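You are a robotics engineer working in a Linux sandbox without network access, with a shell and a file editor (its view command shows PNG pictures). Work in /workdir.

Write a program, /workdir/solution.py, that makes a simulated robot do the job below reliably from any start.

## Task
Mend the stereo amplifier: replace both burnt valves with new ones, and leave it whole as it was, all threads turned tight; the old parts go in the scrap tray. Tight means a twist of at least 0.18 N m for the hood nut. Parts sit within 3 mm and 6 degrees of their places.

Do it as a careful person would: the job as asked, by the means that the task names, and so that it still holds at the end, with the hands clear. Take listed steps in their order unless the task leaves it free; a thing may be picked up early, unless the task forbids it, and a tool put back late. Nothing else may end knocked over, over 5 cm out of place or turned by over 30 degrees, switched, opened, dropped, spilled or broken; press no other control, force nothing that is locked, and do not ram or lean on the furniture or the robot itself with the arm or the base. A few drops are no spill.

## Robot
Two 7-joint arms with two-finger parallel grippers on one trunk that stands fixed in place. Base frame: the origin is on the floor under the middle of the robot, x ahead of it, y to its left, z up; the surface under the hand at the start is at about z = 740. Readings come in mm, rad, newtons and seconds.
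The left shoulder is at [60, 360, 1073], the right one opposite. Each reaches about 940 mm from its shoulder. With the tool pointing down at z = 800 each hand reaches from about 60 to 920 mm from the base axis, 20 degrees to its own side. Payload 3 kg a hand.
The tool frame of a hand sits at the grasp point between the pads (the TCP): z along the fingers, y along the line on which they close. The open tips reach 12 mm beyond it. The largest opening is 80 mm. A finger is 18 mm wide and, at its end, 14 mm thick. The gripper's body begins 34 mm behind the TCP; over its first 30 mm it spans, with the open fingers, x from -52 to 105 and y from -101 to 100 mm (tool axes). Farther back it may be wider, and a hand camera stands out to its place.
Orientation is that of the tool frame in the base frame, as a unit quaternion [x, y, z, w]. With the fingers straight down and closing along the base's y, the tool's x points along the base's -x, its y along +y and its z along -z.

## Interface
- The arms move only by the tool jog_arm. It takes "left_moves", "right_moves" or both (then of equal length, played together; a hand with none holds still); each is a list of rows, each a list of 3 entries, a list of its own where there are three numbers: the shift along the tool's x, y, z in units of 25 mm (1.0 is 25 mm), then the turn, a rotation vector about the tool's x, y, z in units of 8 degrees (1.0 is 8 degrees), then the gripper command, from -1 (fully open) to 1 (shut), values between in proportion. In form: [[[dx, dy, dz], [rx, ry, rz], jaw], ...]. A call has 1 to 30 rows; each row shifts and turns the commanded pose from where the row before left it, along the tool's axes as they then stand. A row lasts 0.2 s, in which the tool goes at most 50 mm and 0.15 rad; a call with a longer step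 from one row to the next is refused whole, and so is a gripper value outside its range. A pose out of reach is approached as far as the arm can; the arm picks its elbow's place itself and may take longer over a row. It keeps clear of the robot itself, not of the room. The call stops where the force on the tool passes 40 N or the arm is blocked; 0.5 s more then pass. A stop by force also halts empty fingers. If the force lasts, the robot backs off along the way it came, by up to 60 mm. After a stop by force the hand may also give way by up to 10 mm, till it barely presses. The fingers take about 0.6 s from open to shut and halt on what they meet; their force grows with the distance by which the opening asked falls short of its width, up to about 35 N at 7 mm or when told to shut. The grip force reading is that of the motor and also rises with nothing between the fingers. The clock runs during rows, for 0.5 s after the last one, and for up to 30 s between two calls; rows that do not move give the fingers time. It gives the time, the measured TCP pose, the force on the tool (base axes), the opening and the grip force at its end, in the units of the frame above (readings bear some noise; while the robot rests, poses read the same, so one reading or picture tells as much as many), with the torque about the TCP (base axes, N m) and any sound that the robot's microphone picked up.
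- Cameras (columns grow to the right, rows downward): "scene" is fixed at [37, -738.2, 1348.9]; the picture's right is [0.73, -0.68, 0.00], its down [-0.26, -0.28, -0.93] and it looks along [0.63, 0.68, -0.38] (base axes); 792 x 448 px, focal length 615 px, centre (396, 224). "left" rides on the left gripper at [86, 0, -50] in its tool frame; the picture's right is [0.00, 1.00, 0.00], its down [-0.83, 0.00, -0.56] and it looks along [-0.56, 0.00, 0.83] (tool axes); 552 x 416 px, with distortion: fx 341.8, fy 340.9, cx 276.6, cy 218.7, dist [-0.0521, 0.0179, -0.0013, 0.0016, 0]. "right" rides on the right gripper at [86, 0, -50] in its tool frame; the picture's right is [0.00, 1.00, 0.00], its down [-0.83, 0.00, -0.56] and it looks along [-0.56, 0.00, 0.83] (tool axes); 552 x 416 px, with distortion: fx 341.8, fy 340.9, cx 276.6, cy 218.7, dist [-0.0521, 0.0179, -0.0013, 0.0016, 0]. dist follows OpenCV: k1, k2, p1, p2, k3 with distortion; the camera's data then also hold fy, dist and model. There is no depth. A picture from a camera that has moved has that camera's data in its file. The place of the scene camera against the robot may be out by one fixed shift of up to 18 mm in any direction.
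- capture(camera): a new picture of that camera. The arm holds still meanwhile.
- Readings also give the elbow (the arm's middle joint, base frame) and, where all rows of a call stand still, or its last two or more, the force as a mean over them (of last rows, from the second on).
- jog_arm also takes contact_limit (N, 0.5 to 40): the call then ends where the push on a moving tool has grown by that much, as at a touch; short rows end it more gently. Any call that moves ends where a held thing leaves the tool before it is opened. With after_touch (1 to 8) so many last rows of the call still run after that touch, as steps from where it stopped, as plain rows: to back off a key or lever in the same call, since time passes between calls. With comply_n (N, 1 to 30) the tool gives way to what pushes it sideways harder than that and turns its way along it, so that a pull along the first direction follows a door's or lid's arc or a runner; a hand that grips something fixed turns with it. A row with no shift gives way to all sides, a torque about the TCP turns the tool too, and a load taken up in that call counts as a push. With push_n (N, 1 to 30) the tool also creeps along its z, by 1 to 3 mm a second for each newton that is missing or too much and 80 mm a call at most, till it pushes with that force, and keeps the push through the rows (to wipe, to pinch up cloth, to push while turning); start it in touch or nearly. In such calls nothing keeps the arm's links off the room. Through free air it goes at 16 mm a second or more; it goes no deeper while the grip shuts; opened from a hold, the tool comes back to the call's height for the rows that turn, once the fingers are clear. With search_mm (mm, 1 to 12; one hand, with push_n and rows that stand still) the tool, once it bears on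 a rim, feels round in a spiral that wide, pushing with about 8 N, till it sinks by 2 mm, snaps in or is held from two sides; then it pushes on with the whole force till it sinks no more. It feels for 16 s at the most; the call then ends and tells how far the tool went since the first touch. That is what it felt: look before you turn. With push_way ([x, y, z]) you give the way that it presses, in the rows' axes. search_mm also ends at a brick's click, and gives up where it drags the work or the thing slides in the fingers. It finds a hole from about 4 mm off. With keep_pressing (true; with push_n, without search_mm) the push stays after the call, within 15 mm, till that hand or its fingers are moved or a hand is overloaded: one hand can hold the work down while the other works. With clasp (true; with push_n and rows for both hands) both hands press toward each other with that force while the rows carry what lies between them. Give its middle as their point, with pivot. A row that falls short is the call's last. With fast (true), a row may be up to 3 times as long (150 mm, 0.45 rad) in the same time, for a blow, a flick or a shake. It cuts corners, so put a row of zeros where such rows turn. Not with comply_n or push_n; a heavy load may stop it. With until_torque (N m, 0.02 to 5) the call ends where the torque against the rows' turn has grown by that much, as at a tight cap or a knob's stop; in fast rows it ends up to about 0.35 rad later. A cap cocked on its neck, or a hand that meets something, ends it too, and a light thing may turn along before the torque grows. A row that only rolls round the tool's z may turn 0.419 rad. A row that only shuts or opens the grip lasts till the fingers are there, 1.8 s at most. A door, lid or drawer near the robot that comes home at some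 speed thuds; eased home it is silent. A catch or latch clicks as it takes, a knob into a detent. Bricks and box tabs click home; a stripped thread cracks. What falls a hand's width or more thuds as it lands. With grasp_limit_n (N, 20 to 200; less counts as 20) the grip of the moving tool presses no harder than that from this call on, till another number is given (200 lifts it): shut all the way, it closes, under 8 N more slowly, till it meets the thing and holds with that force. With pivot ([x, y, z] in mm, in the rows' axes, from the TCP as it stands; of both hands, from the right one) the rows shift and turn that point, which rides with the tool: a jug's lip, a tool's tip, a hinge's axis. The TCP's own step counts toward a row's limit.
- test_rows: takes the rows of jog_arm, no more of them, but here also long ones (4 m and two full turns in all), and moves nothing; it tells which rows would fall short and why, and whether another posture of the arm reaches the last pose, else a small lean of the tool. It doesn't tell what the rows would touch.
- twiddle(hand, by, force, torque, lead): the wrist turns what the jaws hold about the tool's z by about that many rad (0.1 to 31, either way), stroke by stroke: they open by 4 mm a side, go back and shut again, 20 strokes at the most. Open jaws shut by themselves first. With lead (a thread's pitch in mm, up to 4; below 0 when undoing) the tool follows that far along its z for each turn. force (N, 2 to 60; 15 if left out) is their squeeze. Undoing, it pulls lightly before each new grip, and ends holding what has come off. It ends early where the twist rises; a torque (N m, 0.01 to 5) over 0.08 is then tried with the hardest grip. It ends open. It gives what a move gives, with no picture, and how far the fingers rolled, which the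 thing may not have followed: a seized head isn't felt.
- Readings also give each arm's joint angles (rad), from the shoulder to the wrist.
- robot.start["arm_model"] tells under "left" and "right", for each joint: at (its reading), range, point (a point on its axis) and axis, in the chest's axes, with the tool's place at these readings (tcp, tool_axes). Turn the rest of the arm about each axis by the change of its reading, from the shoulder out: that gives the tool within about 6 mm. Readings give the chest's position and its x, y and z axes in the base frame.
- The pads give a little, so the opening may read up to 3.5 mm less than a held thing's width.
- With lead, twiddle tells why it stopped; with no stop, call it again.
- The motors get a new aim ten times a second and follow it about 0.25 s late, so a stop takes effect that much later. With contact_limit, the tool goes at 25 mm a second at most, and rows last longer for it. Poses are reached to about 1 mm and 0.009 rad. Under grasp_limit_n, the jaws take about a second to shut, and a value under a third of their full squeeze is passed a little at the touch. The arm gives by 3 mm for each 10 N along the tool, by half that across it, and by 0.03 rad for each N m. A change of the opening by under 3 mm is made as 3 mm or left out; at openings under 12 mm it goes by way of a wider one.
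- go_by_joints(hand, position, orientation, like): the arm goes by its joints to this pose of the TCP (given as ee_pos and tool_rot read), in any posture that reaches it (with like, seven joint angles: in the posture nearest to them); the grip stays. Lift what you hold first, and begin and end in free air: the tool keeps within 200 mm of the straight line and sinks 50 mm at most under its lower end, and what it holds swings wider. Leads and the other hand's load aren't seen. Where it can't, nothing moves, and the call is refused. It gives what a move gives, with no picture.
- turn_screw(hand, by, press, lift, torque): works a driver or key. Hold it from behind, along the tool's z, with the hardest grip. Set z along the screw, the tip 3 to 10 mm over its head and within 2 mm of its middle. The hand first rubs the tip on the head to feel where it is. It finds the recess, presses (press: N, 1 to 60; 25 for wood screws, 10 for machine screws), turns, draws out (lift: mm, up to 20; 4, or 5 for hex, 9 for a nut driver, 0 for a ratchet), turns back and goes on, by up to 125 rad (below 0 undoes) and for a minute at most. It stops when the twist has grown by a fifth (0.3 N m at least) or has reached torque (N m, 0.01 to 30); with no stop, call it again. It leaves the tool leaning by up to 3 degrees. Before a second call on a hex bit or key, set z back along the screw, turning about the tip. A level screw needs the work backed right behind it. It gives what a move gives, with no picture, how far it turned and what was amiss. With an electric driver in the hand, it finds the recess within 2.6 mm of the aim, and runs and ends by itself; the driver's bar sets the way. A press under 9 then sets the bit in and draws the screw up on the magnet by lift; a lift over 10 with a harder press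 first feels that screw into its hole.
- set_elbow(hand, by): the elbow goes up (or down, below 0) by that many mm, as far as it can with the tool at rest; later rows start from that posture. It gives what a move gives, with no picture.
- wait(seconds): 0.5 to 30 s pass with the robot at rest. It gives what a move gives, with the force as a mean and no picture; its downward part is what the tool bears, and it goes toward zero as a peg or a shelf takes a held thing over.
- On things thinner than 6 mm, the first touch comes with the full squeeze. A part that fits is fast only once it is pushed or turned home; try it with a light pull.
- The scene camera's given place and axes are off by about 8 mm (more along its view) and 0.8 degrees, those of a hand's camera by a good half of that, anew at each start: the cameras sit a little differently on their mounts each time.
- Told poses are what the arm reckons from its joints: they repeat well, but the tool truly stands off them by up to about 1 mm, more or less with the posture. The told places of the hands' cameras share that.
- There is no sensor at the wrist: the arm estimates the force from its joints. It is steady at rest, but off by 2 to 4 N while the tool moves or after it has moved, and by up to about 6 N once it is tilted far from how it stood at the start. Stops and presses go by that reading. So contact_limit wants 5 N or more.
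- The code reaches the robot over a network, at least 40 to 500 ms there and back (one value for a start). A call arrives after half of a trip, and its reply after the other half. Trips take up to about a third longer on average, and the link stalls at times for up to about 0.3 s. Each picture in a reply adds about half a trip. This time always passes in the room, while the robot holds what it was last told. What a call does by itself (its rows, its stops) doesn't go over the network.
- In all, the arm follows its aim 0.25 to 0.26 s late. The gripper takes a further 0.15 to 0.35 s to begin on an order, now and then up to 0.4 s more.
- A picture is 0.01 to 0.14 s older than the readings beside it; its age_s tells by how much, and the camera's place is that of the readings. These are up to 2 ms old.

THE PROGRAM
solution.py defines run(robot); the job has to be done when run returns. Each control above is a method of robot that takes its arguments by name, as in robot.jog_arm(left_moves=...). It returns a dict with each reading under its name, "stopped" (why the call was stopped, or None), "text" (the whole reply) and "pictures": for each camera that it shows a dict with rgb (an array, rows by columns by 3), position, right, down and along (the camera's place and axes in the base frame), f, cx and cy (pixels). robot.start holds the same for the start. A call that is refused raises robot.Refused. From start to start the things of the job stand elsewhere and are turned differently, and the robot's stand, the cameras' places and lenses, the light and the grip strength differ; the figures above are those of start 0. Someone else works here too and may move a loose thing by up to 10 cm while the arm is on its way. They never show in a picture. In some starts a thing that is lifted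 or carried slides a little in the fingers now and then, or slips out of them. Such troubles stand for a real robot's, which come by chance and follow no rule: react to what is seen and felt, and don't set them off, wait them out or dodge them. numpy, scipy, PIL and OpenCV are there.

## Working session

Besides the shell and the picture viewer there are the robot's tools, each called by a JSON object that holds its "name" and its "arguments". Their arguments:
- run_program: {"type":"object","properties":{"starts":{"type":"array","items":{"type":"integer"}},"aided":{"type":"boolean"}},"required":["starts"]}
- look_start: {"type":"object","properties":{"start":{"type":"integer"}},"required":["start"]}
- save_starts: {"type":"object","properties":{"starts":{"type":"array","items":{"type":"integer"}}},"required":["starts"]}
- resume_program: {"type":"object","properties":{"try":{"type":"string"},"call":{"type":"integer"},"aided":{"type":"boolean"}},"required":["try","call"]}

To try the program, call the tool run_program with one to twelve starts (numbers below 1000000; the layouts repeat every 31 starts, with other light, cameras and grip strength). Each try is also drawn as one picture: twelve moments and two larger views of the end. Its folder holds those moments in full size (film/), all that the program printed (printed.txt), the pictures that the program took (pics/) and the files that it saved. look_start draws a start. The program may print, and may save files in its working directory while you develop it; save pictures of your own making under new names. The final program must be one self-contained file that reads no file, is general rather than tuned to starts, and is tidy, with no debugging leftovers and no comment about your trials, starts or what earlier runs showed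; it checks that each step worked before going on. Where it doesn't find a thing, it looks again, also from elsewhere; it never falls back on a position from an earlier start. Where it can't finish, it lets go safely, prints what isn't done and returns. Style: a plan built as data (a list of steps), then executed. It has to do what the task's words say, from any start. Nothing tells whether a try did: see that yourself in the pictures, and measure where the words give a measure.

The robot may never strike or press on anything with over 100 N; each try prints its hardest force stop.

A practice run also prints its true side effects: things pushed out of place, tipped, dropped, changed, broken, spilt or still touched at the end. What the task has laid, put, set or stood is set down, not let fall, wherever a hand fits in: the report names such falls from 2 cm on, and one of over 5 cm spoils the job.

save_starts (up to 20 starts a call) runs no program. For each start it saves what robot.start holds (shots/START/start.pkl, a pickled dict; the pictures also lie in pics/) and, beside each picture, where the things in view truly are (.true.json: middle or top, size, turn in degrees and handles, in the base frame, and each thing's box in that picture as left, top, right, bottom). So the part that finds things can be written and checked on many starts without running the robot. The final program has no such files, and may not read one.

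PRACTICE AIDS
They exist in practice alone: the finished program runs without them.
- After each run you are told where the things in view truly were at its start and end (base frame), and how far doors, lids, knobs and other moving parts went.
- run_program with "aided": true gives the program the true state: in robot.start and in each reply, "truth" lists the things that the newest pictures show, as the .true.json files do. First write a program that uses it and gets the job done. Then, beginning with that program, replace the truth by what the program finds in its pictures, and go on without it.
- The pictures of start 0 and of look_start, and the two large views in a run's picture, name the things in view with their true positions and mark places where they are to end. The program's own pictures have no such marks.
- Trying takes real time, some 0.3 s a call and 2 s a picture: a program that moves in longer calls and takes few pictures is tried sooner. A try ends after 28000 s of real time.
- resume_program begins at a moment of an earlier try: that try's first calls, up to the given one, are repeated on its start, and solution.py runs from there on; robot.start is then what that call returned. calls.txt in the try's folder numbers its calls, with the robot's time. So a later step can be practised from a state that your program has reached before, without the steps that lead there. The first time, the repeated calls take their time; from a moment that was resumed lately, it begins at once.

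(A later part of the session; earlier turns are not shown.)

```bash
cd /workdir && cat parts/50_job.py; cat dev/wrap.py; cat dev/brief.sh; cat dev/h.py dev/lib.py
```

```text
# ---------------------------------------------------------------- the workshop: what is where, and how to get there

SEATS = {"hood nut": Pose((0, 0, 133)), "hood": Pose((0, 0, 125)),                   # in the amplifier's frame
         "left socket": Pose((0, 42, 86)), "right socket": Pose((0, -42, 86))}
RESTING = vec(5, 5, 1.2, 2, 2, 7)            # how far a resting thing may be from where it was seen: mm, degrees
SEATED = vec(0.6, 0.6, 1, 0, 0, 2)
STEADY = vec(2, 2, 0.7, 0, 0, 0.7)
IN_HAND = vec(4, 0.3, 4, 0.7, 8, 0.7)        # in the tool's frame
ANY_WAY = np.array([turn(Z, a) @ turn(Y, tilt) for tilt, step in ((0, 360), (30, 45), (60, 20), (91, 12), (112, 20))
                    for a in range(0, 360, step)])
UPRIGHT = np.array([turn(Z, a) for a in range(-90, 90, 6)])
# How a kind is sought: its attitudes, how high its first colour patch rests, the shake (mm, degrees) for hone,
# the share of its edges that must show where it is expected, and the merit from which a search is beyond doubt.
Habit = namedtuple("Habit", "attitudes height jitter edges plain")
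HABITS = {NEW: Habit(ANY_WAY, 14, vec(3, 3, 3, 7, 7, 7), 0.55, 0.82),
          BURNT: Habit(ANY_WAY, 14, vec(3, 3, 3, 7, 7, 7), 0.5, 0.85),
          NUT: Habit(np.array([ANY_WAY[0], turn(X, 180), *ANY_WAY[27:57:2]]), 10, vec(3, 3, 2, 6, 6, 6), 0.5, 0.78),
          HOOD: Habit(UPRIGHT, 21, vec(4, 4, 1, 1, 1, 3), 0.55, 0.85),
          TRAY: Habit(UPRIGHT, 25, vec(5, 5, 0, 0, 0, 3), 0.5, 0.8),
          HOLDER: Habit(UPRIGHT, 20, vec(4, 4, 0, 0, 0, 3), 0.5, 0.8),
          AMP: Habit(UPRIGHT, 48, vec(8, 8, 0, 0, 0, 3), 0.38, 0.65)}


class Workshop:
    def __init__(self, robot):
        self.robot, self.hands = robot, [Hand(robot, name) for name in ("left", "right")]
        self.amp, self.bench, self.tray, self.holder = (Thing(kind) for kind in (AMP, BENCH, TRAY, HOLDER))
        self.nut, self.hood = Thing(NUT), Thing(HOOD)
        self.burnt = {socket: Thing(BURNT) for socket in ("left socket", "right socket")}
        self.new = [Thing(NEW), Thing(NEW)]
        self.fitted = {"hood nut": self.nut, "hood": self.hood, **self.burnt}       # what sits in which seat
        self.things = [self.amp, self.bench, self.tray, self.holder, *self.fitted.values(), *self.new]

    def seat(self, name):
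        return self.amp.pose @ SEATS[name]

    def unseat(self, thing):
        self.fitted = {name: part for name, part in self.fitted.items() if part is not thing}

    def parts(self, thing):
        return list(self.fitted.values()) if thing is self.amp else []

    def other(self, hand):
        return self.hands[hand is self.hands[0]]

    def around(self, *without):
        """The things whose places are known, but for those in a hand; the large ones count even while in doubt."""
        without += tuple(hand.load for hand in self.hands)
        return [t for t in self.things if t not in without and (t.known or t.pose and t in (self.amp, self.tray))]

    def grounds(self, thing):
        """What the thing might rest on."""
        larger = (self.amp, self.tray, self.holder, self.hood) if thing.kind.turned else ()
        return [self.bench] + [t for t in self.around() if t in larger and t.pose.axis[2] > 0.99]

    def obstacles(self, hand, *without):
        room = [Thing(kind, self.bench.pose) for kind in (SIDE_WALL, BACK) if self.bench.known]
        return self.around(*without) + room + [Thing(IDLE_ARM, self.other(hand).berth)]

    # ------------------------------------------------------------ moving through the free air

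    def hazard(self, points):
        """How bad it would be to lose a load at these points: at the table's edge, or among the transformers."""
        inland = self.bench.pose.inverse()(points)[..., 0] - BENCH.low[0]
        x, y, _ = np.moveaxis(self.amp.pose.inverse()(points), -1, 0)
        return (np.maximum(125 - inland, 0) / 22) ** 2 + (abs(y) < 150) * np.clip(x / 5, 0, 10)

    def way(self, hand, goal, things):
        """A clear way for the hand to the goal; or None."""
        start = hand.aim
        load = hand.load and Thing(hand.load.kind, hand.hold.tool.inverse())
        ends = clearance([start, goal], things, hand.width, load, 20.0)

        def checked(stops, margin):
            poses = hand.route(stops, things)
            if poses:
                from_ends = np.linalg.norm(np.array([a.p for a in poses])[:, None] - [start.p, goal.p], axis=2)
                need = np.minimum((ends + 0.15 * from_ends).min(1) - 2, margin)
                if (clearance(poses, things, hand.width, load, 20.0) > need).all() and hand.reaches(poses):
                    return poses
            return None

        for stops in detours(start, goal, 0.3 * hand.chain.shoulder):
            poses = checked(stops, 18)
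            if poses:
                return load and checked(lowered(hand, [start] + poses, load, things, self.hazard), 7) or poses
        return None

    def travel(self, hand, goal):
        """Takes the hand to the goal, with the other one out of the way."""
        if goal is not hand.berth:
            self.park(self.other(hand))
        things = self.obstacles(hand)
        poses = self.way(hand, goal, things)
        if not poses:
            self.change_posture(hand, goal, things)
            poses = self.way(hand, goal, things)
        stopped = hand.follow(poses) if poses else "there is no clear way"
        if stopped:
            raise Trouble(f"the {hand.name} hand did not get to its goal: {stopped}")

    def change_posture(self, hand, goal, things):
        """High above the bench, goes by the joints into the posture that suits the goal."""
        def aloft(pose):
            inward = unit((hand.berth.p - pose.p) * (1, 1, 0) + 1e-6)
            return Pose(pose.p + 60 * inward + (MAT_HEIGHT + 300 - pose.p[2]) * Z, pose.R)
        poses = self.way(hand, aloft(hand.aim), things) or self.way(hand, hand.aim.shifted(80 * Z), things)
        q, reached, _ = hand.chain.solve([aloft(goal)])
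        if poses and reached[0] and not hand.follow(poses):
            hand.note(self.robot.go_by_joints(hand=hand.name, position=list(aloft(goal).p), like=list(q[0]),
                                              orientation=list(Rotation.from_matrix(goal.R).as_quat())))
            hand.aim = hand.pose

    def park(self, hand):
        if not hand.parked:
            self.travel(hand, hand.berth)
            hand.parked = True

    def back_off(self, hand, way, by=STAND_OFF):
        stopped = hand.move(hand.aim.shifted(by * way), 10)
        if stopped:
            raise Trouble(f"the {hand.name} hand did not come free: {stopped}")

    # ------------------------------------------------------------ looking

    def views_of(self, hand, point, distance, count):
        """Up to that many pictures of a point, from sides as unlike as the arm allows."""
        pitches, things = (-15, 0, 15, 30), self.obstacles(hand)
        attitudes = [turn(Z, yaw) @ DOWN @ turn(Y, pitch) for pitch in pitches for yaw in range(0, 360, 20)]
        poses = [Pose(point - R @ CAMERA(distance * unit(vec(0, -0.12, 1))), R) for R in attitudes]
        costs = hand.ease(poses, things) + np.repeat((0.6, 0, 0.4, 1), 18)
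        costs += np.where(clearance(poses, things, hand.width, most=25.0) > 22, 0, np.inf)
        views, eyes = [], placed(CAMERA.p[None], poses)[:, 0]
        while len(views) < count and costs.min() < 12:
            best = np.argmin(costs + vec(*(apart(hand.aim, a)[1] for a in poses)) / 150)
            costs[best] = np.inf
            try:
                self.travel(hand, poses[best])
            except Trouble:
                costs += 3
                continue
            views.append(hand.look())
            costs += 4 * np.maximum(1 - np.linalg.norm(eyes - eyes[best], axis=1) / (0.8 * distance), 0)
        return views

    def nearest_hands(self, point):
        """The hands by their fitness to look at a point: the near one, and rather the one that is already out."""
        return sorted(self.hands, key=lambda hand: np.linalg.norm(hand.chain.shoulder - point)
                      + 60 * hand.parked - 1000 * bool(hand.load))

    def views_over(self, point):
        for hand in self.nearest_hands(point):
            self.calibrate(hand)
            views = self.views_of(hand, point, 320, 2)
            if views:
                return views
        return []

    def settle(self, thing, pose, views, spread, frame=None):
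        """Fits the thing to the pictures from that pose on; gives the share of its edges that show, and its pose."""
        parts = self.parts(thing)
        others = [t for t in self.things if t.known and t is not thing and t not in parts]

        def fitted(start, frame, spread, reach):
            group = [Thing(t.kind, start @ thing.pose.inverse() @ t.pose) for t in parts] + [Thing(thing.kind, start)]
            (share, count), = fit(views, [(group, frame or Pose(start.p), spread)], others, reach)
            return share * count / (count + 3), group[-1]

        share, trial = fitted(pose, frame, np.minimum(spread, 3), 5)
        if thing.kind.turned and not frame and thing not in self.fitted.values():
            for rest in at_rest(trial, self.grounds(thing), np.mean([view.camera.p for view in views], 0)):
                resting = fitted(rest, None, vec(2, 2, 0.7, 0, 0, 3), 4)
                if resting[0] > share - 0.12:
                    share, trial = resting
        return share, swung(pose, trial.pose.p, trial.pose.axis) if thing.kind.turned else trial.pose

    def colouring(self, thing, pose, views):
        return rate(thing.kind, pose.p[None], pose.R[None], views, 1.5)[1][0]

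    def track(self, thing, views, spread, frame=None):
        """Follows a thing that should be within about the spread of where it was; tells whether it is."""
        score, pose = self.settle(thing, thing.pose, views, spread * (0.4 if frame else 1), frame)
        best, axes = score + 0.05, frame.R if frame else np.eye(3)
        if spread.max() > 3:
            guesses = hone(thing.kind, views, thing.pose.p[None], thing.pose.R[None], spread, axes, 2)
            if thing is self.nut and not frame:                # only from close by does it show which side is up
                guesses += [a @ Pose(R=turn(X, 180)) for a in (thing.pose, *guesses)]
            for guess in guesses:
                other = self.settle(thing, guess, views, spread, frame)
                shift, twist = thing.off(other[1])
                merit = other[0] - 0.012 * shift - 0.003 * min(twist, 180 - twist)
                if merit > best:
                    best, (score, pose) = merit, other
        seen = score > HABITS[thing.kind].edges
        if seen:
            self.shift(thing, pose)
        return seen

    def shift(self, thing, pose):
        """Notes a new pose for a thing; the amplifier takes its parts along."""
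        for part in self.parts(thing):
            part.pose = pose @ thing.pose.inverse() @ part.pose
        thing.pose = pose

    def sight(self, thing, views, middle, radius):
        """The likeliest pose of the thing within the radius, after its merit: how well the pictures bear it out."""
        habit, others = HABITS[thing.kind], self.around(thing, *self.parts(thing))
        alike = [t for t in others if {t.kind, thing.kind} <= {NEW, BURNT}]
        spots = tops(area(-radius, radius, -radius, radius, 0, 6) + middle, self.grounds(thing)) + habit.height * Z
        best = 0, None
        for guess in search(thing.kind, views, spots[gap(spots, alike, 12.0) > 10], habit.attitudes, habit.jitter, 4):
            if thing.pose and not thing.kind.turned and apart(guess, thing.pose)[1] > 90:
                guess = guess @ Pose(R=turn(Z, 180))
            merit, pose = self.settle(thing, guess, views, habit.jitter + vec(0, 0, 1, 0, 0, 0))
            merit += 0.25 * self.colouring(thing, pose, views) - 0.2 * (not borne(Thing(thing.kind, pose), others))
            if merit > best[0] and all(t.off(pose)[0] > 20 for t in alike):
                best = merit, pose
        return best

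    def spot(self, thing, views, middle, radius):
        """Seeks the thing in the pictures, anywhere within the radius; tells whether it plainly shows."""
        merit, pose = self.sight(thing, views, middle, radius)
        thing.known = merit > HABITS[thing.kind].plain
        thing.glimpse = max(thing.glimpse, (merit, pose), key=lambda sight: sight[0])
        if thing.known:
            self.shift(thing, pose)
        return thing.known

    def find(self, thing):
        """Looks for a thing where it was last seen, then all over the bench; gives the pictures that show it."""
        if thing in self.fitted.values():
            thing.known = True
            views = self.find(self.amp)
            if self.track(thing, views, SEATED):
                return views
            self.unseat(thing)
        habit, last = HABITS[thing.kind], (thing.pose or thing.glimpse[1] or self.bench.pose).p
        points = [self.bench.pose((x, y, 20)) for x in (-70, 140) for y in (-350, -175, 0, 175, 350)]
        best, found, point, checks = habit.plain - 0.15, None, vec(*last[:2], MAT_HEIGHT + 20), 3
        while best < habit.plain and points:
            views = self.views_over(point)
            merit, pose = self.sight(thing, views, point, 170) if views else (0, None)
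            if merit > best:
                best, found = merit, (pose, views)
            if merit == best and checks and np.linalg.norm((pose.p - point)[:2]) > 50:
                point, checks = pose.p, checks - 1             # a doubtful sight, off to one side: look straight at it
            else:
                point = points.pop(np.linalg.norm(points - last, axis=1).argmin())
        if not found:
            raise Trouble(f"the {thing.kind.name} is nowhere to be seen")
        self.shift(thing, found[0])
        thing.known = True
        return found[1]

    def calibrate(self, hand):
        """Learns, from pictures of the amplifier, how the hand's camera sits and how far its arm's readings are out."""
        if hand.calibrated:
            return
        hand.grip(50)
        views, before = self.views_of(hand, self.amp.pose((0, 0, 90)), 240, 3), self.amp.pose
        if not views:
            return
        mount = seat(views)
        for view in views:
            view.mount = view.mount @ mount
        self.shift(self.amp, hone(AMP, views, before.p[None], before.R[None], HABITS[AMP].jitter)[0])
        group = [self.amp, *self.fitted.values()]
        for reach in (8, 4):
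            (edges, _), (fingers, _) = fit(views, [(group, self.amp.pose, vec(10, 10, 5, 0, 0, 4))],
                                           self.around(*group), reach, vec(2, 2, 2, 0.6, 0.6, 0.6), 0.5)
        if min(edges, fingers) < 0.65:
            self.shift(self.amp, before)
            raise Trouble(f"the {hand.name} camera does not show the amplifier where it should be")
        if self.other(hand).calibrated:
< truncated lines 277-333 >
...or a in _S['truth'] if a['name'] == _NAMES.get(t.kind.name, t.kind.name) and 'centre' in a]
    if c:
        a = min(c, key=lambda a: np.linalg.norm(p - a['centre'])); s += f" ERR {p - a['centre']} (true tilt {a.get('tilt')} yaw {a.get('yaw')})"
    return s
def _draw(v, things, name):
    im = np.clip(np.exp(v.image) - 20, 0, 255)[..., ::-1].astype(np.uint8); S = 2
    im = cv2.resize(im, None, fx=S, fy=S, interpolation=cv2.INTER_CUBIC)
    for P, _ in [outline(t, v, things) for t in things] + ([outline(Thing(v.fingers, v.tool), v, None)] if v.fingers else []):
        for p in v.project(P)[0]: cv2.circle(im, tuple(np.round(((p + .5) * S - .5) * 8).astype(int)), 8, (255, 255, 0), -1, cv2.LINE_AA, 3)
    cv2.imwrite(name, im, [cv2.IMWRITE_JPEG_QUALITY, 88])
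def _state(job): return [(t.kind.name, t.known, None if t.pose is None else (t.pose.p, t.pose.R)) for t in job.things]
_look = Hand.look
def look(self):
    v = _look(self); _S['n'] += 1; v.n = _S['n']; job = _S['job']
    pic = dict(_S['pic']); pic['rgb'] = cv2.imencode('.png', pic['rgb'])[1]
    pickle.dump(dict(pic=pic, mount=(self.mount.p, self.mount.R), width=self.width, bias=self.bias, truth=_S['truth'], state=_state(job), hand=self.name,
                     load=self.load and job.things.index(self.load), fitted={k: job.things.index(t) for k, t in job.fitted.items()}), open('v%03d.pkl' % v.n, 'wb'))
    log('  look', v.n, self.name, '#%d' % _S['call'], self.pose.p, 'axis', np.round(self.pose.axis * 100).astype(int), 'w', self.width, 'q', self.joints)
    return v
Hand.look = look
_fit, _rate = fit, rate
def fit(*a, **k):
    r = _fit(*a, **k); _S['fit'] = ' '.join('%.2f/%d' % x for x in r)
    if _sys._getframe(1).f_code.co_name == 'calibrate': log('    fit', _S['fit'])
    return r
def _wrap(cls, name, before=None, after=None):
    f = getattr(cls, name)
    def g(self, *a, **k):
        x = before(self, *a, **k) if before else None
        r = f(self, *a, **k)
        if after: after(self, r, x, *a, **k)
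        return r
    setattr(cls, name, g)
def _settled(job, r, was, thing, pose, views, *a, **k):
    c = _rate(thing.kind, r[1].p[None], r[1].R[None], views, 1.5)
    log('    settle %.2f' % r[0], _S['fit'], 'c %.2f' % c[1][0], _desc(Thing(thing.kind, r[1])))
def _shown(job, r, was, thing, views, *a, **k):
    log('   %s' % ('seen' if r else 'NOT SEEN'), _desc(thing), 'moved %.1f mm %.1f deg' % thing.off(was) if was and thing.pose else '')
    for v in views:
        if hasattr(v, 'n'): _draw(v, [t for t in job.things if t.known or t is thing and t.pose], 'a%03d.jpg' % v.n)
_wrap(Workshop, 'settle', None, _settled)
for _n in ('track', 'spot'): _wrap(Workshop, _n, lambda j, t, *a, **k: t.pose, _shown)
_wrap(Workshop, 'sight', None, lambda j, r, x, t, *a: log('   sight %.2f' % r[0], _desc(Thing(t.kind, r[1]))))
_wrap(Workshop, 'find', lambda j, t: log(' FIND', _desc(t)), lambda j, r, x, t: _shown(j, True, None, t, r))
_wrap(Job, 'review', lambda j, p: log(' review', p))
def _cal(job, r, was, hand):
    if not was: log('  calibrated', hand.name, hand.calibrated, hand.mount.p, np.degrees(Rotation.from_matrix(hand.mount.R).as_rotvec()), 'bias', hand.bias, _desc(job.amp))
_wrap(Workshop, 'calibrate', lambda j, h: h.calibrated, _cal)
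_wrap(Workshop, 'change_posture', lambda j, h, g, t: log('  POSTURE', h.name, h.aim.p, g.p, h.joints))
_wrap(Job, 'find_bench', None, lambda j, *a: log('  ', _desc(j.bench), '|', _desc(j.amp)))
def _lean(g): return np.degrees(np.arctan2(g.tool.axis[0], -g.tool.axis[2]))
_wrap(Job, 'approach', lambda j, h, t, pick: log(' approach', h.name, _desc(t), 'lean %.0f cost %.1f' % (_lean(pick.grasp), pick.cost), pick.grasp.tool.p), lambda j, r, *a: log('  approach ->', r))
_wrap(Job, 'lift', None, lambda j, r, x, h, t, w: log('  lifted, width', h.width))
_wrap(Job, 'lift', None, _light)
_wrap(Job, 'hover', lambda j, h, place, *a, **k: log(' hover', h.name, place.goal.p, 'cost %.1f' % place.cost), lambda j, r, x, h, place, *a, **k: log('  hover ->', r.p - place.tool.p, '%.1f deg' % apart(r, place.tool)[1]))
_wrap(Job, 'release', lambda j, h: log('  release', _desc(h.load) if h.load else None, 'w', h.width))
_wrap(Job, 'check_seat', None, lambda j, r, x, h, t, n: log('  seated', n, '%.1f mm %.1f deg' % t.off(j.seat(n))))
_wrap(Job, 'move_over', lambda j, t, p: log(' move_over', t.kind.name, p and round(p.cost, 1)))
_wrap(Hand, 'grip', None, lambda h, r, x, o: o == 0 and log('  shut on', h.width))
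_wrap(Job, '__init__', None, lambda j, *a: _S.update(job=j))
_way = Workshop.way
def way(self, hand, goal, things):
    r = _way(self, hand, goal, things)
    if r is None:
        start = hand.aim; q, ok, _ = hand.chain.solve([start, goal])
        load = hand.load and Thing(hand.load.kind, hand.hold.tool.inverse())
        log('  NO WAY', hand.name, start.p, start.axis, goal.p, goal.axis, 'joints', hand.joints, 'model', q[0], q[1], ok, hand.ease([start, goal], things),
            {t.kind.name: clearance([start, goal], [t], hand.width, load, 20.0) for t in things if clearance([start, goal], [t], hand.width, load, 20.0).min() < 15})
    return r
Workshop.way = way
def _P(a): return None if a is None else (a.p.tolist(), a.R.tolist())
def _U(a): return None if a is None else Pose(*a)
def _save(job, step):
    ix = job.things.index
    pickle.dump(dict(step=step, n=_S['n'], call=_S['call'], things=[(t.known, _P(t.pose)) for t in job.things], fitted={k: ix(t) for k, t in job.fitted.items()},
                     start={k: _S['start'][k] for k in ('arm_model', 'chest position', 'chest axes')},
                     hands=[dict(mount=_P(h.mount), bias=h.bias.tolist(), offset=h.offset.tolist(), aim=_P(h.aim), opening=float(h.opening), parked=h.parked, calibrated=h.calibrated,
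                                 load=h.load and ix(h.load), hold=h.hold and (_P(h.hold.tool), h.hold.width)) for h in job.hands]), open('state%03d.pkl' % _S['call'], 'wb'))
_attempt, _run = attempt, run
def attempt(job, what, *a):
    names = [s[0] for s in PLAN]
    if what in names:
        if _RESUME and names.index(what) < _RESUME['step']: return True
        if names.index(what) > 3: _save(job, names.index(what))
    _S['step'] = what; log('STEP', what, '#%d' % _S['call']); return _attempt(job, what, *a)
def _restore(job, *a):
    R = _RESUME
    for t, (known, pose) in zip(job.things, R['things']): t.known, t.pose = known, _U(pose)
    job.fitted = {k: job.things[i] for k, i in R['fitted'].items()}
    for h, d in zip(job.hands, R['hands']):
        h.mount, h.bias, h.aim, h.opening, h.parked, h.calibrated = _U(d['mount']), np.array(d['bias']), _U(d['aim']), d['opening'], d['parked'], d['calibrated']
        h.load = d['load'] and job.things[d['load']]; h.hold = d['hold'] and Grasp(_U(d['hold'][0]), d['hold'][1], 0)
        h.offset = np.array(d.get('offset', (0., 0, 0))); h.note(_S['start'])
    _S.update(n=R['n'], call=R['call'])
def run(robot):
    px = Proxy(robot); px.start = _S['start'] = dict(robot.start)
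    _S['truth'] = robot.start.get('truth') or []
    if _RESUME:
        px.start.update(_RESUME['start'])
        blank = dict(position=(0, 0, 0), right=X, down=Y, along=Z, f=300, cx=20, cy=20, rgb=np.zeros((40, 40, 3)))
        px.start['pictures'] = dict(left=blank, right=blank, scene=blank)
        _wrap(Job, '__init__', None, _restore)
    else: pickle.dump(px.start, open('start.pkl', 'wb'))
    try: _run(px)
    except Exception: log(traceback.format_exc()); builtins.print(traceback.format_exc()[-600:])
    builtins.print('robot %.0f s, real %.0f s, cpu %.0f s, %d calls, %d looks' % (_S['t'], time.time() - _S['t0'], time.process_time() - _S['cpu'], _S['call'], _S['n']))
_RESUME = None
import resource as _res
_run2 = run
def run(robot):
    _run2(robot); log('maxrss', _res.getrusage(0).ru_maxrss // 1024)
#!/bin/sh
# short view of a log: brief.sh run [from [to]]
awk -v a=${2:-0} -v b=${3:-99999} '$1>=a && $1<=b' /workdir/runs/$1/log.txt | grep -v "settle\|  look \|approach -> True\|lifted\|seated" | sed -e "s/ (true tilt/ (t/; s/{'[a-z]*_moves': /{/; s/stopped in row \([0-9]*\) ([a-z]* hand): /@\1 /; s/the force on the tool changed.*/TOUCH/; s/; the commanded pose.*|/ |/; s/ q \[[^]]*\]//; s/  */ /g" | cut -c1-${W:-170}
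exec(open('/workdir/dev/lib.py').read())
NAMES = {'amplifier': 'stereo amplifier', 'nut': 'hood nut', 'hood': 'valve hood', 'tray': 'scrap tray', 'holder': 'valve holder', 'bench': 'kit board'}
MID = {'amplifier': (28, 0, 69), 'hood': (0, 0, -10.5), 'tray': (0, 0, 17.5), 'holder': (0, 0, 10), 'bench': (0, 0, -4)}
class H0:
    load=None
def ortho(R): return Rotation.from_matrix(R).as_matrix()
def load(f):
    """a job as it stood at this look, and the view"""
    d=pickle.load(open(f,'rb')); pic=dict(d['pic']); pic['rgb']=cv2.imdecode(pic['rgb'],1)
    v=View(pic,Pose(*d['mount']),d['width'],d['bias']); v.truth=d['truth']; v.name=f[-22:-4]
    J=Job.__new__(Job); global Hand
    keep=Hand; Hand=lambda *a:H0(); Job.__init__(J,None); Hand=keep
    for t,(n,k,p) in zip(J.things,d['state']):
        t.pose=p and Pose(p[0],ortho(p[1])); t.known=k
    J.fitted={k:J.things[i] for k,i in d['fitted'].items()}
    J.hand=J.hands[d['hand']=='right']; J.hand.load=d['load'] and J.things[d['load']]; J.hand.pose=v.tool
    return J,v
def trues(v,kind): return [a for a in v.truth if a['name']==NAMES.get(kind.name,kind.name) and 'centre' in a]
def tilt(t): return angle_between(t.pose.axis,Z)
def err(t,v):
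    c=trues(v,t.kind)
    if not c or t.pose is None: return vec(99,99,99),99
    p=t.pose(MID.get(t.kind.name,(0,0,0))); a=min(c,key=lambda a:np.linalg.norm(p-a['centre']))
    return p-a['centre'],tilt(t)-a['tilt']
def label(kind,a,views,others):
    c=vec(*a['centre']); R=np.array([turn(Z,d)@turn(Y,a['tilt']) for d in range(0,360,3)])
    e,col=rate(kind,np.tile(c,(len(R),1)),R,views,2); t=Thing(kind,Pose(c,R[(e+.3*col).argmax()]))
    s=fit(views,[([t],Pose(c),vec(1,1,.7,.7,.7,2))],others,4)[0]; return t,s
def files(pat): return sorted(glob.glob(f'/workdir/runs/{pat}/v[0-9]*.pkl'))
import glob,pickle,time,json,sys,os
for f in sorted(glob.glob('/workdir/parts/*.py')): exec(compile(open(f).read().replace('        self.low = (self.solids','        self.groups = list(edges); self.low = (self.solids'),f,'exec'))
np.set_printoptions(precision=2, suppress=True, linewidth=170)
def angle_between(a,b): return np.degrees(np.arccos(np.clip(np.dot(unit(a), unit(b)), -1, 1)))
def level(x,y,z,yaw): return Pose((x,y,z),turn(Z,yaw))
def along(p,axis): return swung(Pose(),p,unit(axis))
def loadv(f,mount=Pose()):
    d=pickle.load(open(f,'rb')); p=d['pic']; r=d['read']
    h=min(('left','right'),key=lambda h:np.linalg.norm(np.array(r.get(h+'_ee_pos',(1e4,0,0)))-p['position']))
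    v=View(p,mount,r.get(h+'_width',80.0)); v.truth=r.get('truth'); v.name=f; return v
def truths(s):
    T={}
    for c in ('scene','left','right'):
        for t in json.load(open(f'/workdir/shots/{s%31}/pics/000_{c}.true.json'))['things']: T[(t['name'],tuple(t.get('centre',t.get('top'))))]=t
    return list(T.values())
def trueamp(s):
    t=[t for t in truths(s) if t['name']=='hood nut'][0]; return level(*t['centre'][:2],748,t['yaw']+90)
def world(s):
    A=trueamp(s); T=lambda k,*p:Thing(k,A@Pose(p))
    return dict(amp=T(AMP,0,0,0),hood=T(HOOD,0,0,125),nut=T(NUT,0,0,133),b0=T(BURNT,0,-42,86),b1=T(BURNT,0,42,86),bench=T(BENCH,55,0,0),wall=T(SIDE_WALL,55,0,0),back=T(BACK,55,0,0),tray=T(TRAY,25,-280,0),holder=T(HOLDER,15,260,0))
def six(P): return np.r_[P.p,np.degrees(Rotation.from_matrix(P.R).as_rotvec())]
def draw(v,things,S=1,fing=True,others=None):
    im=np.clip(np.exp(v.image)-20,0,255)[...,::-1].astype(np.uint8); im=cv2.resize(im,None,fx=S,fy=S,interpolation=cv2.INTER_CUBIC)
    L=[outline(t,v,things if others is None else others) for t in things]+([outline(Thing(v.fingers,v.tool),v,None)] if fing and v.fingers else [])
    for P,_ in L:
        for p in v.project(P)[0]: cv2.circle(im,tuple(np.round(((p+.5)*S-.5)*8).astype(int)),8,(255,255,0),-1,cv2.LINE_AA,3)
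    return im
def sheet(ims,cols,out='/workdir/v/a.png'):
    H=max(i.shape[0] for i in ims);W=max(i.shape[1] for i in ims)
    ims=[cv2.copyMakeBorder(i,0,H-i.shape[0],0,W-i.shape[1],0) for i in ims]
    while len(ims)%cols: ims.append(ims[0]*0)
    cv2.imwrite(out,np.vstack([np.hstack(ims[i:i+cols]) for i in range(0,len(ims),cols)]))

SETS=[(14,31,'r'),(14,31,'l'),(14,32,'r'),(14,32,'l'),(14,49,'r')]+[(15,s,h) for s in(39,45,60,58) for h in 'rl']
def views(r,s,h,mount=Pose()): return [loadv(f,mount) for f in sorted(glob.glob(f'/workdir/runs/{r:03d}_start{s}/{h}[0-9]*.pkl'),key=lambda f:(len(f),f))]
def calibrated():
    C=pickle.load(open('/workdir/v/cal.pkl','rb')); out={}
    for k in SETS:
        V=views(*k)
        for v,(p,R,sl) in zip(V,C[k]): v.mount=Pose(p,R); v.slack=sl
        out[k]=V
    return out
def groupfit(name,data,reach=8,ringy=True):
    """data: list of (view, thing, others); fits a displacement for each edge group"""
    n=len(data[0][1].kind.groups)
    for g in range(n):
        Js,Os,Ss=[],[],[]
        for v,t,others in data:
            E=t.kind.groups[g]; k=Kind('g',t.kind.solids,[E],turned=t.kind.turned)
            P,T=outline(Thing(k,t.pose),v,others)
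            if not len(P): continue
            px,_,loc=v.project(P); N=v.across(loc,T); flat=N*v.focal/loc[:,2:]
            pull=np.c_[flat,-np.sum(flat*loc[:,:2],1)/loc[:,2]]@v.camera.R.T@t.pose.R
            L=t.pose.inverse()(P); c=np.zeros(3) if t.kind.turned else E[:,:3].mean(0); rad=unit((L-c)*(1,1,0)+1e-9)
            isring=np.ptp(E[:,3:6],axis=0).max()>0.5 or t.kind.turned
            Js.append(np.c_[pull*((0,0,1) if t.kind.turned else 1),np.sum(pull*rad,1)*isring]); o,s=v.steps(px,N,reach); Os.append(o); Ss.append(s)
        if not Js: continue
        J,O,S=map(np.concatenate,(Js,Os,Ss)); x=np.zeros(4)
        for blur in np.geomspace(reach/2,.7,25):
            l=S*np.exp(-.5*((O-(J@x)[:,None])/blur)**2); w=l.sum(1)/(l.sum(1)+.25); tg=(l*O).sum(1)/(l.sum(1)+1e-9)
            H=J.T@(w[:,None]*J)+np.eye(4)*w.sum()*.003; x=np.linalg.solve(H,J.T@(w*tg))
        sup=(S*(abs(O-(J@x)[:,None])<1.2)).max(1).mean(); E=data[0][1].kind.groups[g]
        print(name,g,'at',E[:,:3].mean(0).round(1),'d',x,'n',len(J),'sup %.2f'%sup)
class Fake:
    def __init__(s,n): s.start=pickle.load(open(f'/workdir/shots/{n%31}/start.pkl','rb'))
def desc(p):
    if not p: return 'none'
    g=p.pick.grasp.tool; lean=np.degrees(np.arctan2(g.axis[0],-g.axis[2])); back=-g.p[0]/g.axis[0] if abs(g.axis[0])>.01 else 0
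    q=p.hand.chain.solve([p.pick.tool,p.place.tool])[0]
    return f'{p.hand.name[0]} {p.cost:.1f} (pick {p.pick.cost:.1f}) lean {lean:.0f} z {(g.p+back*g.axis)[2]:.0f} back {back:.0f} side {np.degrees(np.arcsin(p.pick.tool.R[2,1])):.0f} q567 {q[0,4:].round(1)} {q[1,4:].round(1)}'
def idle(h): return Thing(IDLE_ARM,Pose((380,-h.side*400,1080),DOWN))
def bestp(ps): return min([p for p in ps if p],key=lambda p:p.cost,default=None)
```

```bash
cd /workdir && tail -8 parts/50_job.py; sed -n 1,55p dev/wrap.py | cut -c1-220; ls runs/029_start142 | head -20; ls runs/029_start142/film
```

```text
        if min(edges, fingers) < 0.65:
            self.shift(self.amp, before)
            raise Trouble(f"the {hand.name} camera does not show the amplifier where it should be")
        if self.other(hand).calibrated:
            hand.bias = before.p - self.amp.pose.p
            hand.correct(hand.bias)
            self.shift(self.amp, self.amp.pose.shifted(hand.bias))
        hand.mount, hand.calibrated = views[0].mount, True


# ================================================================ development logging
import builtins, pickle, time, traceback, sys as _sys
_LOG = open('log.txt', 'w')
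_S = dict(t=0, n=0, truth=[], call=0, t0=time.time(), cpu=time.process_time())
np.set_printoptions(precision=1, suppress=True, linewidth=200)
def log(*a): builtins.print('%6.1f' % _S['t'], *a, file=_LOG, flush=True)
def print(*a):
    if a != _S.get('said'): builtins.print('[%.0f]' % _S['t'], str(a[0])[:130])
    _S['said'] = a; log('PRINT', *a)
_CHAOS = {}
def _chaos(k):
    if _S.get('fuse') is None or 'push_n' in k: return
    name = 'left' if 'left_moves' in k else 'right'; hand = _S['job'].hands[name == 'right']; rows = k[name + '_moves']
    if not hand.load: _S['fuse'] = None; return
    n = _S['fuse']; _S['fuse'] -= len(rows)
    if n >= len(rows): return
    _S['fuse'] = None; rows = [list(r) for r in rows[:n + 3]]
    for r in rows[n:]: r[2] = float(1 - min(hand.width + 12, 80) / 40)
    k[name + '_moves'] = rows + [[[0, 0, 0], [0, 0, 0], rows[-1][2]]] * min(3, 30 - len(rows)); k.pop('contact_limit', None)
    return True
def _light(job, r, x, h, t, w):
    key = (_S.get('step'), t.kind.name); rng = _S.setdefault('rng', np.random.default_rng(int(abs(job.amp.pose.p[:2]).sum() * 100)))
    _S['fuse'] = None
    if key not in _S and rng.random() < _CHAOS.get(_S.get('step'), _CHAOS.get(t.kind.name, 0)): _S[key] = 1; _S['fuse'] = int(rng.integers(0, 20)); log('  FUSE', _S['fuse'])
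class Proxy:
    def __init__(s, r): s.r, s.start, s.Refused = r, r.start, r.Refused
    def __getattr__(s, name):
        def call(**k):
            drop = _chaos(k) if name == 'jog_arm' else None
            try: r = getattr(s.r, name)(**k)
            except s.Refused as e: log('   REFUSED', name, e); raise
            if drop: r['stopped'] = 'CHAOS: the held thing left the tool'
            _S['call'] += 1; _S['t'] = r.get('time_s', _S['t'])
            if r.get('truth'): _S['truth'] = r['truth']
            if name == 'capture': _S['pic'] = r['pictures'][k['camera']]
            o = {a: (len(b) if a.endswith('moves') else b) for a, b in k.items() if a != 'push_way'}
            if name == 'test_rows':
                if 'every row is in reach' not in r['text']: log('   test_rows', r['text'][:300].replace('\n', ' '))
            elif name != 'capture':
                h = k.get('hand') or ('left' if 'left_moves' in k else 'right')
                if r.get('stopped') or r.get('heard') or name != 'jog_arm' or len(o) > 1 or np.linalg.norm(r[h + '_ft_force']) > 8:
                    log('   #%d' % _S['call'], name, o, np.array(r[h + '_ee_pos']), 'F', np.array(r[h + '_ft_force']), 'w', r[h + '_width'], 'q', np.array(r[h + '_joint angles']), '|', r.get('stopped'), '|', r.get('heard
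            return r
        return call
_NAMES = {'amplifier': 'stereo amplifier', 'nut': 'hood nut', 'hood': 'valve hood', 'tray': 'scrap tray', 'holder': 'valve holder', 'bench': 'kit board'}
_MID = {'amplifier': (28, 0, 69), 'hood': (0, 0, -10.5), 'tray': (0, 0, 17.5), 'holder': (0, 0, 10), 'bench': (0, 0, -4)}
def _desc(t):
    if t.pose is None: return t.kind.name + ' none'
    p = t.pose(_MID.get(t.kind.name, (0, 0, 0))); tilt = np.degrees(np.arccos(np.clip(t.pose.axis[2], -1, 1)))
    s = f'{t.kind.name} {p} tilt {tilt:.1f} ' + (f'dir {np.degrees(np.arctan2(t.pose.axis[1], t.pose.axis[0])):.0f}' if t.kind.turned else f'yaw {t.pose.yaw:.1f}')
    c = [a for a in _S['truth'] if a['name'] == _NAMES.get(t.kind.name, t.kind.name) and 'centre' in a]
    if c:
        a = min(c, key=lambda a: np.linalg.norm(p - a['centre'])); s += f" ERR {p - a['centre']} (true tilt {a.get('tilt')} yaw {a.get('yaw')})"
a004.jpg
a005.jpg
a006.jpg
a007.jpg
a008.jpg
a009.jpg
a010.jpg
a011.jpg
a012.jpg
a013.jpg
a014.jpg
a015.jpg
a016.jpg
a017.jpg
a018.jpg
a019.jpg
a020.jpg
a021.jpg
a022.jpg
a023.jpg
00_0s.png
01_19s.png
02_43s.png
03_62s.png
04_141s.png
05_262s.png
06_328s.png
07_389s.png
08_476s.png
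09_558s.png
10_713s.png
11_851s.png
```

```bash
cd /workdir && grep -n "STEP" runs/029_start142/log.txt | cut -c1-100; n=$(grep "STEP plug a new valve into the left" runs/029_start142/log.txt | awk '{print $1}'); W=230 sh dev/brief.sh 029_start142 $n
```

```text
1:   0.0 STEP find the amplifier #0
9:  25.8 STEP look over the left end of the mat #15
33:  36.9 STEP look over the right end of the mat #23
43:  53.9 STEP find the scrap tray and the new valves #31
44:  53.9 STEP unscrew the hood nut and set it aside #31
91: 285.7 STEP take off the hood and set it aside #73
116: 316.8 STEP put the right burnt valve in the scrap tray #95
150: 365.0 STEP put the left burnt valve in the scrap tray #123
186: 427.9 STEP plug a new valve into the right socket #151
238: 513.6 STEP plug a new valve into the left socket #194
295: 604.1 STEP put the hood back on #248
321: 641.5 STEP screw the hood nut on tight #271
369: 847.6 STEP take the hands clear #310
 513.6 seen new valve [ 469.7 -455. 834.1] tilt 2.2 dir -112 ERR [0.7 1. 0.1] (t 0 yaw 109.0) moved 0.7 mm 1.6 deg
 513.6 STEP plug a new valve into the left socket #194
 513.6 move_over new valve 5.8
 513.6 approach right new valve [ 639.9 -308.5 764.1] tilt 92.0 dir -59 ERR [0.9 1.5 0.1] (t 92 yaw -140.0) lean -105 cost 2.9 [ 6.8 0. 28.2]
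 528.1 seen new valve [ 640.4 -309.6 765.3] tilt 92.0 dir -60 ERR [1.4 0.4 1.3] (t 92 yaw -140.0) moved 1.8 mm 0.3 deg
 532.6 #201 jog_arm {10, 'contact_limit': 8} [ 655.3 -333. 770.9] F [ 0.3 0.4 -0.2] w 32.9 | None | 
 533.8 shut on 27.6
 535.3 hover right [ 702.3 -130.6 763.6] cost 5.8
 540.0 NOT SEEN new valve [ 701.3 -130.2 808.2] tilt 91.7 dir -155 ERR [-0.7 -0.2 2.2] (t 92 yaw 122.0) moved 0.0 mm 0.0 deg
 541.3 hover -> [1.1 0.5 0.7] 0.3 deg
 545.4 #211 jog_arm {12, 'contact_limit': 5} [ 677.1 -142.6 771.3] F [ 1.2 -0.1 0.6] w 27.5 | @12 TOUCH
 546.2 release new valve [ 702.2 -130.7 765.6] tilt 92.3 dir -155 ERR [-0.8 0.3 1.6] (t 92 yaw 122.0) w 27.5
 550.2 seen new valve [ 702.8 -132.1 764.9] tilt 92.0 dir -155 ERR [-1.2 0.9 1.9] (t 92 yaw 125.0) moved 1.7 mm 0.4 deg
 550.2 approach left new valve [ 702.8 -132.1 764.9] tilt 92.0 dir -155 ERR [-1.2 0.9 1.9] (t 92 yaw 125.0) lean 45 cost 0.8 [0. 0. 6.]
 573.4 fit 0.86/461 0.95/170
 573.4 fit 0.86/461 0.95/170
 573.4 calibrated left True [ 1.1 -1.3 -6. ] [-0.2 0.8 0.3] bias [ 1.5 -0.7 0.2] amplifier [ 519.2 -444.7 817.8] tilt 0.0 yaw -45.0 ERR [0.2 1.3 0.8] (t 0 yaw -135.0)
 579.6 seen new valve [ 703.6 -132.5 764.8] tilt 92.0 dir -155 ERR [-0.4 0.5 1.8] (t 92 yaw 125.0) moved 0.9 mm 0.4 deg
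 584.1 #235 jog_arm {10, 'contact_limit': 8} [ 697.2 -136.4 764.2] F [-0.2 -0.3 0.6] w 50.0 | None | 
 585.2 shut on 28.2
 586.8 hover left [ 529.1 -395.2 834.8] cost 1.6
 593.2 seen new valve [ 528.8 -396.6 862. ] tilt 0.2 dir 161 ERR [0.8 0.4 1. ] (t 0 yaw 102.0) moved 0.6 mm 0.2 deg
 593.2 seen amplifier [ 519.4 -443.8 818.4] tilt 0.0 yaw -44.9 ERR [0.4 2.2 1.4] (t 0 yaw -135.0) moved 1.1 mm 0.1 deg
 594.6 hover -> [0.1 1.2 1.7] 0.2 deg
 596.0 #243 jog_arm {4, 'contact_limit': 6} [ 527.7 -394.8 855.5] F [ 1.8 1.1 -1.1] w 28.2 | None | 
 600.0 #244 jog_arm {5, 'push_n': 22, 'search_mm': 4} [ 529.5 -395.3 843.8] F [ 1. 0.9 -0.6] w 28.2 | @5 it sank and bears again, or is held from two sides | 
 600.0 release new valve [ 529.8 -395.3 837.8] tilt 0.9 dir -1 ERR [-0.2 0.7 0.8] (t 1 yaw 103.0) w 28.2
 604.1 seen new valve [ 530.1 -394.6 838. ] tilt 1.7 dir -55 ERR [0.1 1.4 1. ] (t 1 yaw 103.0) moved 0.7 mm 1.4 deg
 604.1 STEP put the hood back on #248
 604.1 approach right hood [ 397.7 -775.9 759.1] tilt 0.0 yaw -44.5 ERR [0.7 1.1 1.1] (t 0 yaw -135.0) lean 0 cost 1.2 [ 0. 0. -7.]
 618.9 seen hood [ 397.4 -775.7 758.8] tilt 0.0 yaw -44.5 ERR [0.4 1.3 0.8] (t 0 yaw -135.0) moved 0.4 mm 0.0 deg
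 623.3 #258 jog_arm {10, 'contact_limit': 8} [ 397.1 -777.7 762.3] F [-0.5 0.6 0.6] w 65.5 | None | 
 624.8 shut on 43.9
 626.4 hover right [ 499.6 -424. 874.4] cost 2.6
 633.5 seen hood [ 499.7 -424.4 887.3] tilt 0.1 yaw -44.9 ERR [0.7 0.6 0.3] (t 0 yaw -135.0) moved 0.5 mm 0.2 deg
 633.5 seen amplifier [ 519.5 -444.6 817.4] tilt 0.0 yaw -44.9 ERR [0.5 1.4 0.4] (t 0 yaw -135.0) moved 1.4 mm 0.0 deg
 634.9 hover -> [-0.2 -1.1 -0.7] 0.2 deg
 637.5 #267 jog_arm {9, 'contact_limit': 5} [ 499.6 -426.8 866.3] F [-0.4 0.9 1.2] w 43.9 | @9 TOUCH
 637.5 release hood [ 500.2 -425.9 862.9] tilt 0.1 yaw -44.9 ERR [ 0.2 1.1 -0.1] (t 0 yaw -135.0) w 43.9
 641.5 seen hood [ 500.3 -425.6 863.2] tilt 0.2 yaw -44.9 ERR [0.3 1.4 1.2] (t 0 yaw -135.0) moved 0.5 mm 0.3 deg
 641.5 STEP screw the hood nut on tight #271
 641.5 approach right nut [ 499. -672.9 757.6] tilt 0.0 dir 172 ERR [0. 1.1 1.6] (t 0 yaw 87.0) lean 0 cost 0.2 [0. 0. 7.5]
 648.3 seen nut [ 498.7 -673.7 757.9] tilt 0.0 dir 172 ERR [-0.3 0.3 1.9] (t 0 yaw 87.0) moved 0.9 mm 0.0 deg
 652.9 #278 jog_arm {10, 'contact_limit': 8} [ 497.7 -673.7 763.8] F [-0.5 -0.2 0.7] w 47.9 | None | 
 654.5 shut on 26.1
 656.1 hover right [ 499.6 -424.9 887.4] cost 0.2
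 661.8 seen nut [ 499.9 -424.2 910.9] tilt 0.4 dir -133 ERR [-0.1 0.8 0.9] (t 1 yaw 88.0) moved 0.4 mm 0.4 deg
 661.8 seen amplifier [ 520.1 -445.5 817.3] tilt 0.0 yaw -44.9 ERR [1.1 0.5 0.3] (t 0 yaw -135.0) moved 1.1 mm 0.0 deg
 663.2 hover -> [ 0.5 -1. -0.1] 0.5 deg
 665.2 #287 jog_arm {9, 'contact_limit': 5} [ 499.4 -425.7 901.6] F [-0.5 1. 1.4] w 26.1 | @7 TOUCH
 671.1 #288 jog_arm {5, 'push_n': 8, 'search_mm': 3} [ 498.9 -426. 895.3] F [-0.2 0.4 1.2] w 26.0 | @5 it sank and bears again, or is held from two sides | 
 712.8 #289 twiddle {'hand': 'right', 'by': 12, 'force': 25, 'lead': np.float64(1.0), 'torque': 0.3} [ 499.7 -424.8 893.6] F [0.5 0.2 0.1] w 40.7 | None | 12.008
 714.5 approach right nut [ 499.3 -425.4 886.7] tilt 0.1 dir -130 ERR [0.3 0.6 1.7] (t 0 yaw 128.0) lean 0 cost 0.0 [0. 0. 7.5]
 722.0 seen amplifier [ 519.9 -445.2 817.1] tilt 0.0 yaw -44.8 ERR [0.9 0.8 0.1] (t 0 yaw -135.0) moved 0.4 mm 0.1 deg
 722.0 seen nut [ 499.2 -425.2 886.4] tilt 0.1 dir -130 ERR [0.2 0.8 1.4] (t 0 yaw 128.0) moved 0.1 mm 0.0 deg
 726.3 #297 jog_arm {10, 'contact_limit': 8} [ 498.6 -425.3 893. ] F [ 0.2 -0.4 0.9] w 47.7 | None | 
 792.1 #298 twiddle {'hand': 'right', 'by': 31, 'force': 25, 'lead': np.float64(1.0), 'torque': 0.3} [ 499.3 -425.4 890.3] F [ 0. 1.3 -0.2] w 40.6 | None | 18.326
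 793.9 approach right nut [ 499.2 -425.2 883.5] tilt 0.1 dir -130 ERR [0.2 0.8 1.5] (t 0 yaw 149.0) lean 0 cost 0.0 [0. 0. 7.5]
 801.2 seen amplifier [ 520.4 -444.8 817.3] tilt 0.0 yaw -43.2 ERR [1.4 1.2 0.3] (t 0 yaw -135.0) moved 0.2 mm 1.6 deg
 801.2 seen nut [ 499.3 -425.4 883.7] tilt 0.1 dir -128 ERR [0.3 0.6 1.7] (t 0 yaw 149.0) moved 0.2 mm 0.0 deg
 805.4 #306 jog_arm {10, 'contact_limit': 8} [ 498.4 -426.8 890.3] F [0. 0.9 0.7] w 47.6 | None | 
 844.7 #307 twiddle {'hand': 'right', 'by': 31, 'force': 25, 'lead': np.float64(1.0), 'torque': 0.3} [ 499. -425.2 889.7] F [-0.2 0.5 1. ] w 40.7 | the twist at the wrist rose to the torque asked for | 7.749
 847.6 seen nut [ 499. -424.8 882.8] tilt 1.3 dir 177 ERR [0. 1.2 1.8] (t 0 yaw 66.0) moved 0.8 mm 1.2 deg
 847.6 STEP take the hands clear #310
 851.0 PRINT The amplifier is mended.
 851.0 maxrss 352
```

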